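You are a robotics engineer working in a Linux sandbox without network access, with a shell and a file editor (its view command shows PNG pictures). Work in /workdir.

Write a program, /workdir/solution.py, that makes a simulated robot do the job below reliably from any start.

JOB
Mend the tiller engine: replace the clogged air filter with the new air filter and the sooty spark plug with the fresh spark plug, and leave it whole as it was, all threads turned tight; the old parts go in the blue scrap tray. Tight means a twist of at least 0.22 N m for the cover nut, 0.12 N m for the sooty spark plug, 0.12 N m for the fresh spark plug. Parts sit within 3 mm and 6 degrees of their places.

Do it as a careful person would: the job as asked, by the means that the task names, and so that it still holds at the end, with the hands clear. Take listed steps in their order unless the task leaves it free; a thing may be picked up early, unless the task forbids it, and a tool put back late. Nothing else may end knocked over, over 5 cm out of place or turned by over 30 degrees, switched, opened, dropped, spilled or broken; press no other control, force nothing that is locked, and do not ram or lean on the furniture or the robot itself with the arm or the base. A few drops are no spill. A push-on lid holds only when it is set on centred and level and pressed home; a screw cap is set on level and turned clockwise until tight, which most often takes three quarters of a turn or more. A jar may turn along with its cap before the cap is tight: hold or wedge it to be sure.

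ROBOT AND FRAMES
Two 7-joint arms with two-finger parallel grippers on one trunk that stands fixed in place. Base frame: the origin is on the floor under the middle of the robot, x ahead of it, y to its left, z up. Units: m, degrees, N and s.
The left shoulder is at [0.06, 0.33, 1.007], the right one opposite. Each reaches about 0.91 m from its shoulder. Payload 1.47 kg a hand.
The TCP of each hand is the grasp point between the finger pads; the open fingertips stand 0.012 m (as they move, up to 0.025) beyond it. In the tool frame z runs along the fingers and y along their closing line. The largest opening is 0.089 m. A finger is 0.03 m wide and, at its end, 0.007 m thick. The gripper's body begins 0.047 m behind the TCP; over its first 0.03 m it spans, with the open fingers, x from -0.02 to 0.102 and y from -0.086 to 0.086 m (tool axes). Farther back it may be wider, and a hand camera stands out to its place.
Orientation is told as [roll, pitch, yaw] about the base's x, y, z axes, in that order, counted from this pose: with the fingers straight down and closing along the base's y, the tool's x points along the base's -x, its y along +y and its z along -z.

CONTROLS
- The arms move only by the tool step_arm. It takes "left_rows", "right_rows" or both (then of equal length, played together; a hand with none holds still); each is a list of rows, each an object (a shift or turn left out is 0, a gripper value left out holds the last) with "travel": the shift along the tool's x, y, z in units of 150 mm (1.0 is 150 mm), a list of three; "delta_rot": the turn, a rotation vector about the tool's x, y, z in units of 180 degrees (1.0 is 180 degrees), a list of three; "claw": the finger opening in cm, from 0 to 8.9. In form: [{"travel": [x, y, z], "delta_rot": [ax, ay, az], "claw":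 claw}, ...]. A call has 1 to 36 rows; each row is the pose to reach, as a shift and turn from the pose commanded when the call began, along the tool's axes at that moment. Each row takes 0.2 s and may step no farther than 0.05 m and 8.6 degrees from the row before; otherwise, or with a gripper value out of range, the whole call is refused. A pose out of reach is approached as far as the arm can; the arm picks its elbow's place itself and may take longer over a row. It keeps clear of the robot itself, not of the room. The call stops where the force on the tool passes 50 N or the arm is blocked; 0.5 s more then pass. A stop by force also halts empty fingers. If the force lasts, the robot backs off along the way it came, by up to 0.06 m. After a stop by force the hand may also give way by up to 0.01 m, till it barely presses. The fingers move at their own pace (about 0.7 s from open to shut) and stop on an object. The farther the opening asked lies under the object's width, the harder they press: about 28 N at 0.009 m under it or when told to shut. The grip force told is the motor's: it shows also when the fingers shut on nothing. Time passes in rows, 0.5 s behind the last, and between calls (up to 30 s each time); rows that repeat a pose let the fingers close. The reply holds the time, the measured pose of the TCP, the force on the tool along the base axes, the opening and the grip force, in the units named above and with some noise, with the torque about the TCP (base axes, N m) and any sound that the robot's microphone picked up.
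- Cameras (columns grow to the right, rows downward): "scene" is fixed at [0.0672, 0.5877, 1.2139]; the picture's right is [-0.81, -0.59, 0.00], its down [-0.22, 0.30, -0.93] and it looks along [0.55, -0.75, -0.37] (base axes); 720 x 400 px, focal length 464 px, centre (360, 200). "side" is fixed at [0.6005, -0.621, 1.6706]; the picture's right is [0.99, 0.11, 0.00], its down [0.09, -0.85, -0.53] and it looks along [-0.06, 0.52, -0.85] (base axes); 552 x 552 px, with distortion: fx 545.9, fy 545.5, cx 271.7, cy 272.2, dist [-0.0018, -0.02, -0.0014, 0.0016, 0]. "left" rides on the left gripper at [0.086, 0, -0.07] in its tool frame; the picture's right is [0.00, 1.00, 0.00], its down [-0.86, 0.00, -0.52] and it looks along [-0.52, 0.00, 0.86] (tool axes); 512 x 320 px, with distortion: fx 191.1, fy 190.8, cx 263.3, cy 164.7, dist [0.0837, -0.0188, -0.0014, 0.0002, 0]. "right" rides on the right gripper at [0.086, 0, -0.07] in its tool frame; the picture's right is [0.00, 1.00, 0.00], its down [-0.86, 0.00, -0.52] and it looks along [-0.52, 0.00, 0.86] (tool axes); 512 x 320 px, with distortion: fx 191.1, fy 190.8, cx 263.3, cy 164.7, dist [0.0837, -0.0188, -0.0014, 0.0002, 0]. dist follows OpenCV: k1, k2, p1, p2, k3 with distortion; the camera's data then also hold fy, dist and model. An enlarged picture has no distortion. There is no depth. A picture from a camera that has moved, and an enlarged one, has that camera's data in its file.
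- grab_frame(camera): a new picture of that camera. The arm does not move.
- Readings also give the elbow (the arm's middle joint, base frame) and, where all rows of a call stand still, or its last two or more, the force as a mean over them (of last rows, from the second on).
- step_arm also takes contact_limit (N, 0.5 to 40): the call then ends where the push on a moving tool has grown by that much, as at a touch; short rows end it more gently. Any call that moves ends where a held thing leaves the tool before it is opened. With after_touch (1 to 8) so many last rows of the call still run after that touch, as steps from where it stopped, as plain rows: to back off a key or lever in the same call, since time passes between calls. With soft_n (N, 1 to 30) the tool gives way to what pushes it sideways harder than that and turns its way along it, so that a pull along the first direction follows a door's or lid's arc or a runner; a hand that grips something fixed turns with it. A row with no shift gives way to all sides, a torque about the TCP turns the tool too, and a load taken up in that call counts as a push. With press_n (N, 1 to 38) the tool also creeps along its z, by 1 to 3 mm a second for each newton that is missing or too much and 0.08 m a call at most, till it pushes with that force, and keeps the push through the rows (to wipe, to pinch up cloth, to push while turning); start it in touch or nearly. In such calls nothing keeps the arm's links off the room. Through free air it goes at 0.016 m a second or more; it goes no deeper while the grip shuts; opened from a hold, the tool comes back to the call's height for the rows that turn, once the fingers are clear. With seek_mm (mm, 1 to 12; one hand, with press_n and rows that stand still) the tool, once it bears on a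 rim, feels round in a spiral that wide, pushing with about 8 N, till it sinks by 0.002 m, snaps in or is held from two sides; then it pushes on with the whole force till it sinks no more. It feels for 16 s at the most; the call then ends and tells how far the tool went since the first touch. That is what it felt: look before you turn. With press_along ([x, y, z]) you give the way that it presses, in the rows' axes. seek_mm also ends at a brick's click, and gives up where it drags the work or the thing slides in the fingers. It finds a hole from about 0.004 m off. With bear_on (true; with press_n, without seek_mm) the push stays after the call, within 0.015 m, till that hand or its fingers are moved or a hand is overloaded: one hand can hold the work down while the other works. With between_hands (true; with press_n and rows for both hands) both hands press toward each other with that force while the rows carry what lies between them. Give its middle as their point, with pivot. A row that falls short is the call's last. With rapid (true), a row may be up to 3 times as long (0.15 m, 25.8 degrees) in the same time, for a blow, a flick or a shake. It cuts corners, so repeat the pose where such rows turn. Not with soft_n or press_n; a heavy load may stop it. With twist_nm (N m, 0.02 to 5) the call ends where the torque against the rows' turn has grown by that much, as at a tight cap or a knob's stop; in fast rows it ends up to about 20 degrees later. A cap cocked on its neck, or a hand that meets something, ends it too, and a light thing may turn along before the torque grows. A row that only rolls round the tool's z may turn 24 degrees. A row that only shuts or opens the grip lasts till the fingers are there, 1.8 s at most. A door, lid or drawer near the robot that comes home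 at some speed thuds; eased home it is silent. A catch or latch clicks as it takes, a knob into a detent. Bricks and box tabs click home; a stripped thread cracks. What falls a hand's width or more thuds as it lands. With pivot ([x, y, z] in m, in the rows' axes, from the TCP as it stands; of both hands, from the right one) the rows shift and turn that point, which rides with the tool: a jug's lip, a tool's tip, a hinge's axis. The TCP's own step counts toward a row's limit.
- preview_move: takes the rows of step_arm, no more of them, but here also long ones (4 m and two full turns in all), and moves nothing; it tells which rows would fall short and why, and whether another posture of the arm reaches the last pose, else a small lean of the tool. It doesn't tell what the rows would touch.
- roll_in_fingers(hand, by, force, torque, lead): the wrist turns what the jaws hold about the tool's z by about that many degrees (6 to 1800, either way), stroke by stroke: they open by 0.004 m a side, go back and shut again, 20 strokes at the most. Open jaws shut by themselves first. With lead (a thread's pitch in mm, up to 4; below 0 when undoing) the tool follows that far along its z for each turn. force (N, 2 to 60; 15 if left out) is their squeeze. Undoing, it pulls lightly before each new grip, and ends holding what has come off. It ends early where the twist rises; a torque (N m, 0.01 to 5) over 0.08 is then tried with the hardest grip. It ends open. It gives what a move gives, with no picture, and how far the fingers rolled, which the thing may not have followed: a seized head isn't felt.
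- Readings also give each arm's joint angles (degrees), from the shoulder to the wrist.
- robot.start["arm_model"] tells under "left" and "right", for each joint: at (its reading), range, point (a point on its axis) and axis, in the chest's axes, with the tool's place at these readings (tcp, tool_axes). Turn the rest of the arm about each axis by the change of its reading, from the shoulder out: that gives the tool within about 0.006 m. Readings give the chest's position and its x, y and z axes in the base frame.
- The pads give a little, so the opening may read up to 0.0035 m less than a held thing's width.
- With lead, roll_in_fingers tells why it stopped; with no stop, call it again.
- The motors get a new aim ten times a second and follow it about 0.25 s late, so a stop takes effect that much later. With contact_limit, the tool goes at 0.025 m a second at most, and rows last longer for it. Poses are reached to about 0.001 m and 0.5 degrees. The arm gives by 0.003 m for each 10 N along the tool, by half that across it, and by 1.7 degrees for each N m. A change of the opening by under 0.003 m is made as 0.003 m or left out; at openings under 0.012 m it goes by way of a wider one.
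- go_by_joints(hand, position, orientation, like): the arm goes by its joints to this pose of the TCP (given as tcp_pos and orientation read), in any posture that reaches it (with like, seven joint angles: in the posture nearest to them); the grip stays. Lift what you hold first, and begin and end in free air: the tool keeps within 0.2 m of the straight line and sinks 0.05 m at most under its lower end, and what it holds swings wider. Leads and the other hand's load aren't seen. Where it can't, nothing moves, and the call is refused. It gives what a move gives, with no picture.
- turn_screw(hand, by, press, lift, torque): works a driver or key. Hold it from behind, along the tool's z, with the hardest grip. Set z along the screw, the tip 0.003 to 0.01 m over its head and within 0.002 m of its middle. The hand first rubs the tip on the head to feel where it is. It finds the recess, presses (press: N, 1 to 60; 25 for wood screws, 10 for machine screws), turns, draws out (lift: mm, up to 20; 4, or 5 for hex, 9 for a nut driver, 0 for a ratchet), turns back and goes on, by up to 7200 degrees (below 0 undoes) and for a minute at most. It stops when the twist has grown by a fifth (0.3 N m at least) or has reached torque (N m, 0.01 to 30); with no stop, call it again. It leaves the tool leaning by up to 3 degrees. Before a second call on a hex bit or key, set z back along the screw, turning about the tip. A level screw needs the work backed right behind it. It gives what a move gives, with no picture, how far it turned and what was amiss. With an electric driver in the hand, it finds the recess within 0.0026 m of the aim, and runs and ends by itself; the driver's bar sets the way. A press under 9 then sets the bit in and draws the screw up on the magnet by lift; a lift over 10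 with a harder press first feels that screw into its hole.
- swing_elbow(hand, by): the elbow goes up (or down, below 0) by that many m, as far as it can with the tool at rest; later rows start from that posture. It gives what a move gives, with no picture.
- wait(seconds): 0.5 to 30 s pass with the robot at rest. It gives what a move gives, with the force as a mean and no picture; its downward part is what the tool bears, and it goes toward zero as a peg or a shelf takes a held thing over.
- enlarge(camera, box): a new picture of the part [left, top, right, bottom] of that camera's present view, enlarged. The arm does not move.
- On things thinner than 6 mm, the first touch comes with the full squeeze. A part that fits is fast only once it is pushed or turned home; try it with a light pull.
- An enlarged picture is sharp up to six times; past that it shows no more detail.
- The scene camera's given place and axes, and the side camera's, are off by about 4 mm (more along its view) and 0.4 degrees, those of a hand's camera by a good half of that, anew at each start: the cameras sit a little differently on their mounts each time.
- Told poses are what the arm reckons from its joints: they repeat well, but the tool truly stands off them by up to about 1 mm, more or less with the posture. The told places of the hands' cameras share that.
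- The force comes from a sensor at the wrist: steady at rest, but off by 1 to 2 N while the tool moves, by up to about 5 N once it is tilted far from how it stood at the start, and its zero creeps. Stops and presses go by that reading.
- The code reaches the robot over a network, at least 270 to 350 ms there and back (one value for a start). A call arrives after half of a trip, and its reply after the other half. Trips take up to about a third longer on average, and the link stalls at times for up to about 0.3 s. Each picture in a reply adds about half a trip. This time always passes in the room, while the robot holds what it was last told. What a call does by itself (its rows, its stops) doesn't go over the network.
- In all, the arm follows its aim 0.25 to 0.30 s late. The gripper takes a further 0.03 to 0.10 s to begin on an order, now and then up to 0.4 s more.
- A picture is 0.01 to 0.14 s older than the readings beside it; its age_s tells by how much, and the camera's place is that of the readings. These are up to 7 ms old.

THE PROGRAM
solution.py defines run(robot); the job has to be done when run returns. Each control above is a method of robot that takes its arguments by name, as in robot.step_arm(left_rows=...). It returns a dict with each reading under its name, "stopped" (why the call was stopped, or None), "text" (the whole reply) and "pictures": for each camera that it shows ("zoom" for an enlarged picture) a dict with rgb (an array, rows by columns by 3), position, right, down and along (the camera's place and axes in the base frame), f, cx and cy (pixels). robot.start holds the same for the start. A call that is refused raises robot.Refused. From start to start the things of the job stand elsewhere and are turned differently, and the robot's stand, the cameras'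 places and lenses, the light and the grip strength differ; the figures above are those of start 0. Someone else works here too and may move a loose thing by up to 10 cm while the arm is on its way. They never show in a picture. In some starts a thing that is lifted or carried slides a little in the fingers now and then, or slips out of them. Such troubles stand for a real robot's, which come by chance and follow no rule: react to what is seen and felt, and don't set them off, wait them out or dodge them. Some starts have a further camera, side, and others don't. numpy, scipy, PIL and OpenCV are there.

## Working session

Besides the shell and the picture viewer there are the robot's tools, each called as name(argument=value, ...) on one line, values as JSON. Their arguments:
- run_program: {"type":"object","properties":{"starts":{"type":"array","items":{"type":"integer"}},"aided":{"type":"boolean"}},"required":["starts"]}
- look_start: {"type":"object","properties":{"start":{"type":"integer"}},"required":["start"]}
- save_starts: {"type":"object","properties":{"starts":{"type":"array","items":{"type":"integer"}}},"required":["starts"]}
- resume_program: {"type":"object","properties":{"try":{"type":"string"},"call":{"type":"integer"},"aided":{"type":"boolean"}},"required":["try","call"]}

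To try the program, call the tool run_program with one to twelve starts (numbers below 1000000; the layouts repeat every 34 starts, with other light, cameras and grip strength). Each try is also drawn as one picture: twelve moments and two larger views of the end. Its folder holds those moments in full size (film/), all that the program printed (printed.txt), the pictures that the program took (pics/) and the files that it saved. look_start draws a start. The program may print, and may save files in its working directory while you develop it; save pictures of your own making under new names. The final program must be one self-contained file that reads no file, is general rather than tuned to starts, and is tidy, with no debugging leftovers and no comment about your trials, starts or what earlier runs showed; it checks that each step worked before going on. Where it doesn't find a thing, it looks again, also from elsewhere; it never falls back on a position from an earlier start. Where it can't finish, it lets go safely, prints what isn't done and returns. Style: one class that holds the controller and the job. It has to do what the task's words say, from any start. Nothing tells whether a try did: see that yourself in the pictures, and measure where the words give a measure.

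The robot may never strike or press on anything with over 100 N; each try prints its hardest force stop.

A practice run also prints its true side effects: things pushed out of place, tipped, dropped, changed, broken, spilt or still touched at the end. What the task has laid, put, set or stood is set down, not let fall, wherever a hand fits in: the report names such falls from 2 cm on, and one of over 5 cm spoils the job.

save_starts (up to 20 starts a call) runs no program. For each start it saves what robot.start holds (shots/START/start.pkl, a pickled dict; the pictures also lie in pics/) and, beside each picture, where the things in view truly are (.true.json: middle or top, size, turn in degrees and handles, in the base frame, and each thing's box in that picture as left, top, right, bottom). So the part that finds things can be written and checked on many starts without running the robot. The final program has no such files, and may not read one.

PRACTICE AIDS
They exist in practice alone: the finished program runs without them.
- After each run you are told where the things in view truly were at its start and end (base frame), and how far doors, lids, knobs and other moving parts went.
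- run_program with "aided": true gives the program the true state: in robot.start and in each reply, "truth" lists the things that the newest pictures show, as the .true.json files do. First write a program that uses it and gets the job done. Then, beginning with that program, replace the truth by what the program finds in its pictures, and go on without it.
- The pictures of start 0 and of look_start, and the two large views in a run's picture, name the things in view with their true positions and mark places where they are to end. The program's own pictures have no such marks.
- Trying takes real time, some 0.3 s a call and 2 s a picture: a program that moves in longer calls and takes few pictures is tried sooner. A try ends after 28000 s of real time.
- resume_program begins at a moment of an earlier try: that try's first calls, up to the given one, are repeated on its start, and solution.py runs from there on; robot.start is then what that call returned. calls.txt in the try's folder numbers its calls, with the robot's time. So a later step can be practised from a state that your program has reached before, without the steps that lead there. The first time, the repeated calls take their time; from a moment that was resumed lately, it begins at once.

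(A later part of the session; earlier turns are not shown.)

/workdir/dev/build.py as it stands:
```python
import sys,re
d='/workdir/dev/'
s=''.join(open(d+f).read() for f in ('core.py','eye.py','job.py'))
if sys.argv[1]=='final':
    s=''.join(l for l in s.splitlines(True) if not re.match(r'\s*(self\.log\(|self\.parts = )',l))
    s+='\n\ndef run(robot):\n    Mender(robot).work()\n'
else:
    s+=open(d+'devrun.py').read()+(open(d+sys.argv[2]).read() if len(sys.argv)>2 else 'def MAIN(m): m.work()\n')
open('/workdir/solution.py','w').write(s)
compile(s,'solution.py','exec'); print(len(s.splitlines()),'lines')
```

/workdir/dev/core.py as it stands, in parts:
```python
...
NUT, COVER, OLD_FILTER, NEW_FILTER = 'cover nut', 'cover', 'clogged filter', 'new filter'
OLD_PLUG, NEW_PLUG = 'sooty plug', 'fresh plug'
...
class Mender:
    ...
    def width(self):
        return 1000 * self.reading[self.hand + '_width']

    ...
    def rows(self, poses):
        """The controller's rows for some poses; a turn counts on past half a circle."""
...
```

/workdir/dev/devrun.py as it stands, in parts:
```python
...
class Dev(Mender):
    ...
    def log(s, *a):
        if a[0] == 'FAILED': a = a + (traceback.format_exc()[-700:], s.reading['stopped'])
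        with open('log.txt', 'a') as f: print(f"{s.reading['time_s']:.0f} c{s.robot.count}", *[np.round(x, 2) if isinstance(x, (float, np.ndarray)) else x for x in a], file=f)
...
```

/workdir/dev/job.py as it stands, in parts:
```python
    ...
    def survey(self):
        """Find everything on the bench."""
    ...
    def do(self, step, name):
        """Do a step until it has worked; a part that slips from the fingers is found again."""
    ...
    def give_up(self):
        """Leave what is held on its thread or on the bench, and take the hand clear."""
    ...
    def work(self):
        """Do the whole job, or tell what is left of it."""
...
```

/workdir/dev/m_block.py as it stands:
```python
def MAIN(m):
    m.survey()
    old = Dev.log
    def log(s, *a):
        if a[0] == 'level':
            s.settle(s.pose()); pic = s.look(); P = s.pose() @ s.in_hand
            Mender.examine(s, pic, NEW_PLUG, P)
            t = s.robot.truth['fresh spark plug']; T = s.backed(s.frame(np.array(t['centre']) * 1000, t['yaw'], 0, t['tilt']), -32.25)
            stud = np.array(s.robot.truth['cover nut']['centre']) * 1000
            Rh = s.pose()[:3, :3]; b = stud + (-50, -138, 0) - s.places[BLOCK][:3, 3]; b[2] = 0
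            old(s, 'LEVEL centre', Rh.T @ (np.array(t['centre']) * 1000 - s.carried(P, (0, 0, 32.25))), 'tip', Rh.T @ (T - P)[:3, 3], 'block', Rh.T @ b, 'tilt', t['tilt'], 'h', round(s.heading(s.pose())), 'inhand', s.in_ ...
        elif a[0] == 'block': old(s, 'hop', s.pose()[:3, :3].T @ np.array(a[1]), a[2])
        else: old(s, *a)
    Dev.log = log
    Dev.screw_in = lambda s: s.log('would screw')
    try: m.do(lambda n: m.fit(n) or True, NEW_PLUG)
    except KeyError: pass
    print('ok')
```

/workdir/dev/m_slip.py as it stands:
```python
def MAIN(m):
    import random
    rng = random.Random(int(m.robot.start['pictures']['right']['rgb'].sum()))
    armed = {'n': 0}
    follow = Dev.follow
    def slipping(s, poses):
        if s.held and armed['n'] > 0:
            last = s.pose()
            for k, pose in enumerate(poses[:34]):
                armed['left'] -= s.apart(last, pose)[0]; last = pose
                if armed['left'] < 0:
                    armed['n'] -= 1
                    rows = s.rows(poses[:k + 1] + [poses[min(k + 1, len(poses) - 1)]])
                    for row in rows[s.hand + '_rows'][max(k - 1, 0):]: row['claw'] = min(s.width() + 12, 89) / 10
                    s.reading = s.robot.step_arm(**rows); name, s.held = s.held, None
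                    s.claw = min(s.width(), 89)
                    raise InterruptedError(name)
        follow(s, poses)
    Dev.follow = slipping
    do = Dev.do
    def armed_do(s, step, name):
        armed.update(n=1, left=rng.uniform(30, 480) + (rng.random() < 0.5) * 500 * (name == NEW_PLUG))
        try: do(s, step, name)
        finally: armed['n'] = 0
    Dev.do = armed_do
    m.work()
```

```bash
cd /workdir/dev; python - <<'E'
s=open('m_slip.py').read()
s=s.replace("rows = s.rows(poses[:k + 1] + [poses[min(k + 1, len(poses) - 1)]])","rows = s.rows(poses[:k + 1])").replace("[max(k - 1, 0):]","[k:]")
s=s.replace("""                    armed['n'] -= 1
""","""                    armed['n'] -= 1; armed['left'] = rng.uniform(30, 1100)
""").replace("s.claw = min(s.width(), 89)","s.claw = rows[s.hand + '_rows'][-1]['claw'] * 10")
open('m_slip.py','w').write(s)
s=s.replace("armed.update(n=1,","armed.update(n=1 + (name == NEW_PLUG),").replace("""    m.work()
""","""    m.survey()
    for step, name in ((m.scrap, OLD_PLUG), (m.fit, NEW_PLUG), (m.put_aside, NUT), (m.fit, NUT)):
        try: m.do(step, name)
        except RuntimeError as e:
            m.log('FAILED', e); print(name, e)
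            if m.held: m.give_up()
            if name in (OLD_PLUG,): m.places.pop(name, None)
""")
open('m_slip2.py','w').write(s)
E
python build.py dev m_slip2.py
```

```text
1491 lines
```

run_program(starts=[70,75,80,82,87,90,95,98,67,74,81,93], aided=true)

```text
start 70: the program ran to its end; ended at 1076 s after 596 calls; force stops 0; side effects: te plug old was dropped, not set down; picture: runs/032_start70/film.png
truly, at the start (base frame, m): new air filter middle [0.735, -0.227, 0.764], turned 100.0 degrees; air cleaner cover middle [0.6, -0.132, 0.865], turned -90.0 degrees; fresh spark plug middle [0.706, -0.149, 0.749], turned -75.0 degrees; cover nut middle [0.6, -0.132, 0.909], turned -90.0 degrees; sooty spark plug middle [0.6, -0.012, 0.895], turned -90.0 degrees; blue scrap tray top [0.61, 0.22, 0.744], turned -90.0 degrees
truly, at the end (base frame, m): new air filter middle [0.735, -0.227, 0.764], turned 100.0 degrees; air cleaner cover middle [0.6, -0.132, 0.865], turned -90.0 degrees; fresh spark plug middle [0.6, -0.012, 0.895], turned -180.0 degrees; cover nut middle [0.6, -0.132, 0.909], turned -107.0 degrees; sooty spark plug middle [0.6, 0.152, 0.776], turned 33.0 degrees; blue scrap tray top [0.61, 0.22, 0.744], turned -90.0 degrees; leaflet middle [0.952, -0.019, 0.873], turned -80.0 degrees; scrap tray middle [0.61, 0.22, 0.755], turned -90.0 degrees
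sooty plug the sooty plug is nowhere to be seen

start 75: the program ran to its end; ended at 965 s after 564 calls; force stops 0; side effects: te plug old was dropped, not set down; picture: runs/032_start75/film.png
truly, at the start (base frame, m): new air filter middle [0.646, -0.163, 0.764], turned 65.0 degrees; air cleaner cover middle [0.6, -0.032, 0.865], turned -90.0 degrees; fresh spark plug middle [0.682, -0.086, 0.749], turned -62.0 degrees; cover nut middle [0.6, -0.032, 0.909], turned -90.0 degrees; sooty spark plug middle [0.6, 0.088, 0.895], turned -90.0 degrees; blue scrap tray top [0.61, 0.32, 0.744], turned -90.0 degrees
truly, at the end (base frame, m): new air filter middle [0.646, -0.163, 0.764], turned 65.0 degrees; air cleaner cover middle [0.6, -0.032, 0.865], turned -90.0 degrees; fresh spark plug middle [0.6, 0.088, 0.895], turned 128.0 degrees; cover nut middle [0.6, -0.032, 0.909], turned 84.0 degrees; sooty spark plug middle [0.599, 0.165, 0.755], turned -123.0 degrees; blue scrap tray top [0.61, 0.32, 0.744], turned -90.0 degrees; scrap tray middle [0.61, 0.32, 0.755], turned -90.0 degrees; leaflet middle [0.938, 0.189, 0.873], turned -101.0 degrees
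sooty plug the sooty plug could not be gripped

start 80: the program ran to its end; ended at 1081 s after 642 calls; force stops 1, the hardest at 50 N; side effects: none; picture: runs/032_start80/film.png
truly, at the start (base frame, m): new air filter middle [0.622, -0.331, 0.764], turned -66.0 degrees; air cleaner cover middle [0.6, -0.082, 0.865], turned -90.0 degrees; fresh spark plug middle [0.473, -0.07, 0.749], turned -168.0 degrees; cover nut middle [0.6, -0.082, 0.909], turned -90.0 degrees; sooty spark plug middle [0.6, 0.038, 0.895], turned -90.0 degrees; blue scrap tray top [0.61, 0.27, 0.744], turned -90.0 degrees
truly, at the end (base frame, m): new air filter middle [0.622, -0.331, 0.764], turned -66.0 degrees; air cleaner cover middle [0.6, -0.082, 0.865], turned -90.0 degrees; fresh spark plug middle [0.472, -0.037, 0.772], turned -129.0 degrees; cover nut middle [0.6, -0.082, 0.909], turned 78.0 degrees; sooty spark plug middle [0.571, 0.235, 0.753], turned 147.0 degrees; blue scrap tray top [0.61, 0.27, 0.744], turned -90.0 degrees; scrap tray middle [0.61, 0.27, 0.755], turned -90.0 degrees; leaflet middle [0.982, 0.071, 0.873], turned -76.0 degrees
fresh plug the fresh plug is nowhere to be seen

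start 82: the program ran to its end; ended at 962 s after 555 calls; force stops 0; side effects: none; picture: runs/032_start82/film.png
truly, at the start (base frame, m): new air filter middle [0.711, -0.16, 0.764], turned -54.0 degrees; air cleaner cover middle [0.6, -0.032, 0.865], turned -90.0 degrees; fresh spark plug middle [0.524, -0.209, 0.749], turned -157.0 degrees; cover nut middle [0.6, -0.032, 0.909], turned -90.0 degrees; sooty spark plug middle [0.6, 0.088, 0.895], turned -90.0 degrees; blue scrap tray top [0.61, 0.32, 0.744], turned -90.0 degrees
truly, at the end (base frame, m): new air filter middle [0.711, -0.16, 0.764], turned -54.0 degrees; air cleaner cover middle [0.6, -0.032, 0.865], turned -90.0 degrees; fresh spark plug middle [0.6, 0.088, 0.895], turned 128.0 degrees; cover nut middle [0.6, -0.032, 0.909], turned 79.0 degrees; sooty spark plug middle [0.581, 0.295, 0.753], turned 122.0 degrees; blue scrap tray top [0.61, 0.32, 0.744], turned -90.0 degrees; leaflet middle [0.896, 0.034, 0.873], turned -90.0 degrees; scrap tray middle [0.61, 0.32, 0.755], turned -90.0 degrees

start 87: the program ran to its end; ended at 831 s after 454 calls; force stops 0; side effects: te plug on the floor; picture: runs/032_start87/film.png
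truly, at the start (base frame, m): new air filter middle [0.484, -0.171, 0.764], turned 123.0 degrees; air cleaner cover middle [0.6, -0.132, 0.865], turned -90.0 degrees; fresh spark plug middle [0.64, -0.223, 0.749], turned 138.0 degrees; cover nut middle [0.6, -0.132, 0.909], turned -90.0 degrees; sooty spark plug middle [0.6, -0.012, 0.895], turned -90.0 degrees; blue scrap tray top [0.61, 0.22, 0.744], turned -90.0 degrees; scrap tray middle [0.61, 0.22, 0.755], turned -90.0 degrees
truly, at the end (base frame, m): new air filter middle [0.484, -0.171, 0.764], turned 123.0 degrees; air cleaner cover middle [0.6, -0.132, 0.865], turned -90.0 degrees; fresh spark plug middle [0.346, -0.296, 0.009], turned 150.0 degrees; cover nut middle [0.6, -0.132, 0.909], turned 75.0 degrees; sooty spark plug middle [0.566, 0.164, 0.753], turned -49.0 degrees; blue scrap tray top [0.61, 0.22, 0.744], turned -90.0 degrees; leaflet middle [0.91, -0.12, 0.873], turned -70.0 degrees; scrap tray middle [0.61, 0.22, 0.755], turned -90.0 degrees
fresh plug the fresh plug is nowhere to be seen

start 90: the program ran to its end; ended at 925 s after 512 calls; force stops 0; side effects: te plug old was dropped, not set down; picture: runs/032_start90/film.png
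truly, at the start (base frame, m): new air filter middle [0.735, -0.273, 0.764], turned 58.0 degrees; air cleaner cover middle [0.6, -0.132, 0.865], turned -90.0 degrees; fresh spark plug middle [0.513, -0.213, 0.749], turned 159.0 degrees; cover nut middle [0.6, -0.132, 0.909], turned -90.0 degrees; sooty spark plug middle [0.6, -0.012, 0.895], turned -90.0 degrees; blue scrap tray top [0.61, 0.22, 0.744], turned -90.0 degrees
truly, at the end (base frame, m): new air filter middle [0.735, -0.273, 0.764], turned 58.0 degrees; air cleaner cover middle [0.601, -0.133, 0.866], turned 149.0 degrees; fresh spark plug middle [0.6, -0.012, 0.895], turned 0.0 degrees; cover nut middle [0.603, -0.132, 0.909], turned -168.0 degrees; sooty spark plug middle [0.593, 0.169, 0.753], turned 157.0 degrees; blue scrap tray top [0.61, 0.22, 0.744], turned -90.0 degrees
cover nut the cover nut does not take on its thread

start 95: the program ran to its end; ended at 1071 s after 615 calls; force stops 0; side effects: none; picture: runs/032_start95/film.png
truly, at the start (base frame, m): new air filter middle [0.747, -0.117, 0.764], turned 158.0 degrees; air cleaner cover middle [0.6, -0.032, 0.865], turned -90.0 degrees; fresh spark plug middle [0.524, -0.214, 0.749], turned 94.0 degrees; cover nut middle [0.6, -0.032, 0.909], turned -90.0 degrees; sooty spark plug middle [0.6, 0.088, 0.895], turned -90.0 degrees; blue scrap tray top [0.61, 0.32, 0.744], turned -90.0 degrees
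truly, at the end (base frame, m): new air filter middle [0.747, -0.117, 0.764], turned 158.0 degrees; air cleaner cover middle [0.6, -0.032, 0.866], turned -90.0 degrees; fresh spark plug middle [0.6, 0.088, 0.895], turned 67.0 degrees; cover nut middle [0.491, -0.304, 0.747], turned -87.0 degrees; sooty spark plug middle [0.588, 0.302, 0.753], turned 157.0 degrees; blue scrap tray top [0.61, 0.32, 0.744], turned -90.0 degrees
cover nut the cover nut cannot be taken upright

start 98: the program ran to its end; ended at 758 s after 447 calls; force stops 0; side effects: none; picture: runs/032_start98/film.png
truly, at the start (base frame, m): new air filter middle [0.648, 0.004, 0.764], turned 80.0 degrees; air cleaner cover middle [0.6, 0.168, 0.865], turned -90.0 degrees; fresh spark plug middle [0.685, 0.18, 0.749], turned -142.0 degrees; cover nut middle [0.6, 0.168, 0.909], turned -90.0 degrees; sooty spark plug middle [0.6, 0.288, 0.895], turned -90.0 degrees; blue scrap tray top [0.61, 0.52, 0.744], turned -90.0 degrees
truly, at the end (base frame, m): new air filter middle [0.648, 0.003, 0.764], turned 80.0 degrees; air cleaner cover middle [0.6, 0.168, 0.866], turned -90.0 degrees; fresh spark plug middle [0.601, 0.118, 0.753], turned 170.0 degrees; cover nut middle [0.599, 0.063, 0.747], turned 25.0 degrees; sooty spark plug middle [0.588, 0.516, 0.753], turned 89.0 degrees; blue scrap tray top [0.61, 0.52, 0.744], turned -90.0 degrees
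fresh plug no way to take the fresh plug
cover nut no way to take the cover nut

start 67: the program ran to its end; ended at 1206 s after 681 calls; force stops 0; side effects: te plug old was dropped, not set down; picture: runs/032_start67/film.png
truly, at the start (base frame, m): new air filter middle [0.716, -0.255, 0.764], turned 73.0 degrees; air cleaner cover middle [0.6, -0.132, 0.865], turned -90.0 degrees; fresh spark plug middle [0.528, -0.151, 0.752], turned 85.0 degrees; cover nut middle [0.6, -0.132, 0.909], turned -90.0 degrees; sooty spark plug middle [0.6, -0.012, 0.895], turned -90.0 degrees; blue scrap tray top [0.61, 0.22, 0.744], turned -90.0 degrees
truly, at the end (base frame, m): new air filter middle [0.716, -0.255, 0.764], turned 73.0 degrees; air cleaner cover middle [0.6, -0.132, 0.866], turned -90.0 degrees; fresh spark plug middle [0.6, -0.012, 0.895], turned -59.0 degrees; cover nut middle [0.49, -0.404, 0.747], turned -99.0 degrees; sooty spark plug middle [0.593, 0.164, 0.753], turned -38.0 degrees; blue scrap tray top [0.61, 0.22, 0.744], turned -90.0 degrees
cover nut the cover nut cannot be taken upright

start 74: the program ran to its end; ended at 1132 s after 630 calls; force stops 0; side effects: te plug old was dropped, not set down; picture: runs/032_start74/film.png
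truly, at the start (base frame, m): new air filter middle [0.738, -0.168, 0.764], turned 12.0 degrees; air cleaner cover middle [0.6, -0.132, 0.865], turned -90.0 degrees; fresh spark plug middle [0.549, -0.311, 0.749], turned 100.0 degrees; cover nut middle [0.6, -0.132, 0.909], turned -90.0 degrees; sooty spark plug middle [0.6, -0.012, 0.895], turned -90.0 degrees; blue scrap tray top [0.61, 0.22, 0.744], turned -90.0 degrees
truly, at the end (base frame, m): new air filter middle [0.738, -0.168, 0.764], turned 12.0 degrees; air cleaner cover middle [0.6, -0.132, 0.865], turned -90.0 degrees; fresh spark plug middle [0.6, -0.012, 0.895], turned 120.0 degrees; cover nut middle [0.6, -0.132, 0.909], turned 74.0 degrees; sooty spark plug middle [0.67, 0.237, 0.768], turned 63.0 degrees; blue scrap tray top [0.61, 0.22, 0.744], turned -90.0 degrees; leaflet middle [0.946, 0.014, 0.873], turned -96.0 degrees; scrap tray middle [0.61, 0.22, 0.755], turned -90.0 degrees
sooty plug the sooty plug is nowhere to be seen

start 81: the program ran to its end; ended at 833 s after 464 calls; force stops 0; side effects: te plug old was dropped, not set down; picture: runs/032_start81/film.png
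truly, at the start (base frame, m): new air filter middle [0.481, -0.059, 0.764], turned 71.0 degrees; air cleaner cover middle [0.6, -0.032, 0.865], turned -90.0 degrees; fresh spark plug middle [0.534, -0.211, 0.749], turned -109.0 degrees; cover nut middle [0.6, -0.032, 0.909], turned -90.0 degrees; sooty spark plug middle [0.6, 0.088, 0.895], turned -90.0 degrees; blue scrap tray top [0.61, 0.32, 0.744], turned -90.0 degrees; scrap tray middle [0.61, 0.32, 0.755], turned -90.0 degrees
truly, at the end (base frame, m): new air filter middle [0.481, -0.059, 0.764], turned 71.0 degrees; air cleaner cover middle [0.6, -0.032, 0.865], turned -90.0 degrees; fresh spark plug middle [0.513, 0.078, 0.749], turned -30.0 degrees; cover nut middle [0.6, -0.032, 0.909], turned 83.0 degrees; sooty spark plug middle [0.594, 0.307, 0.753], turned 139.0 degrees; blue scrap tray top [0.61, 0.32, 0.744], turned -90.0 degrees; leaflet middle [0.903, -0.01, 0.873], turned -77.0 degrees; scrap tray middle [0.61, 0.32, 0.755], turned -90.0 degrees
fresh plug no way to take the fresh plug

start 93: the program ran to its end; ended at 812 s after 451 calls; force stops 0; side effects: none; picture: runs/032_start93/film.png
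truly, at the start (base frame, m): new air filter middle [0.708, -0.34, 0.764], turned 107.0 degrees; air cleaner cover middle [0.6, -0.182, 0.865], turned -90.0 degrees; fresh spark plug middle [0.585, -0.294, 0.749], turned 12.0 degrees; cover nut middle [0.6, -0.182, 0.909], turned -90.0 degrees; sooty spark plug middle [0.6, -0.062, 0.895], turned -90.0 degrees; blue scrap tray top [0.61, 0.17, 0.744], turned -90.0 degrees
truly, at the end (base frame, m): new air filter middle [0.708, -0.34, 0.764], turned 107.0 degrees; air cleaner cover middle [0.6, -0.182, 0.865], turned -90.0 degrees; fresh spark plug middle [0.643, -0.344, 0.772], turned 81.0 degrees; cover nut middle [0.6, -0.182, 0.909], turned -111.0 degrees; sooty spark plug middle [0.559, 0.211, 0.753], turned -139.0 degrees; blue scrap tray top [0.61, 0.17, 0.744], turned -90.0 degrees; leaflet middle [0.914, -0.055, 0.873], turned -79.0 degrees; scrap tray middle [0.61, 0.17, 0.755], turned -90.0 degrees
fresh plug the fresh plug is nowhere to be seen
```

```bash
cd /workdir; ls; ls dev; wc -l dev/core.py dev/eye.py dev/job.py; cat dev/build.py
```

```text
dev
pics
runs
shots
solution.py
start0
aided.py
base.py
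build.py
c1.py
core.py
core_019.py
core_024.py
core_027.py
core_030.py
data.py
devrun.py
e1.py
e10.py
e11.py
e12.py
e13.py
e14.py
e2.py
e3.py
e4.py
e5.py
e6.py
e7.py
e8.py
e9.py
eye.py
g1.py
g2.py
job.py
lk.py
m1.png
m2.png
m_block.py
m_slip.py
m_slip2.py
m_survey.py
m_x.py
mont.py
o1.py
p1.py
p2.py
p3.py
p4.py
p5.py
p6.py
p7.py
p8.py
summ.py
summ2.py
summ3.py
t1.py
t10.py
t11.py
t2.py
t3.py
t4.py
t5.py
t6.py
t7.py
t7s.py
t8.py
t9.py
tile.py
tl.sh
util.py
v1.py
v10.py
v2.py
v2p.py
v2s.py
v3.py
v4.py
v5.py
v6.py
v7.py
v8.py
v9.py
vis.py
  952 dev/core.py
  174 dev/eye.py
  283 dev/job.py
 1409 total
import sys,re
d='/workdir/dev/'
s=''.join(open(d+f).read() for f in ('core.py','eye.py','job.py'))
if sys.argv[1]=='final':
    s=''.join(l for l in s.splitlines(True) if not re.match(r'\s*(self\.log\(|self\.parts = )',l))
    s+='\n\ndef run(robot):\n    Mender(robot).work()\n'
else:
    s+=open(d+'devrun.py').read()+(open(d+sys.argv[2]).read() if len(sys.argv)>2 else 'def MAIN(m): m.work()\n')
open('/workdir/solution.py','w').write(s)
compile(s,'solution.py','exec'); print(len(s.splitlines()),'lines')
```

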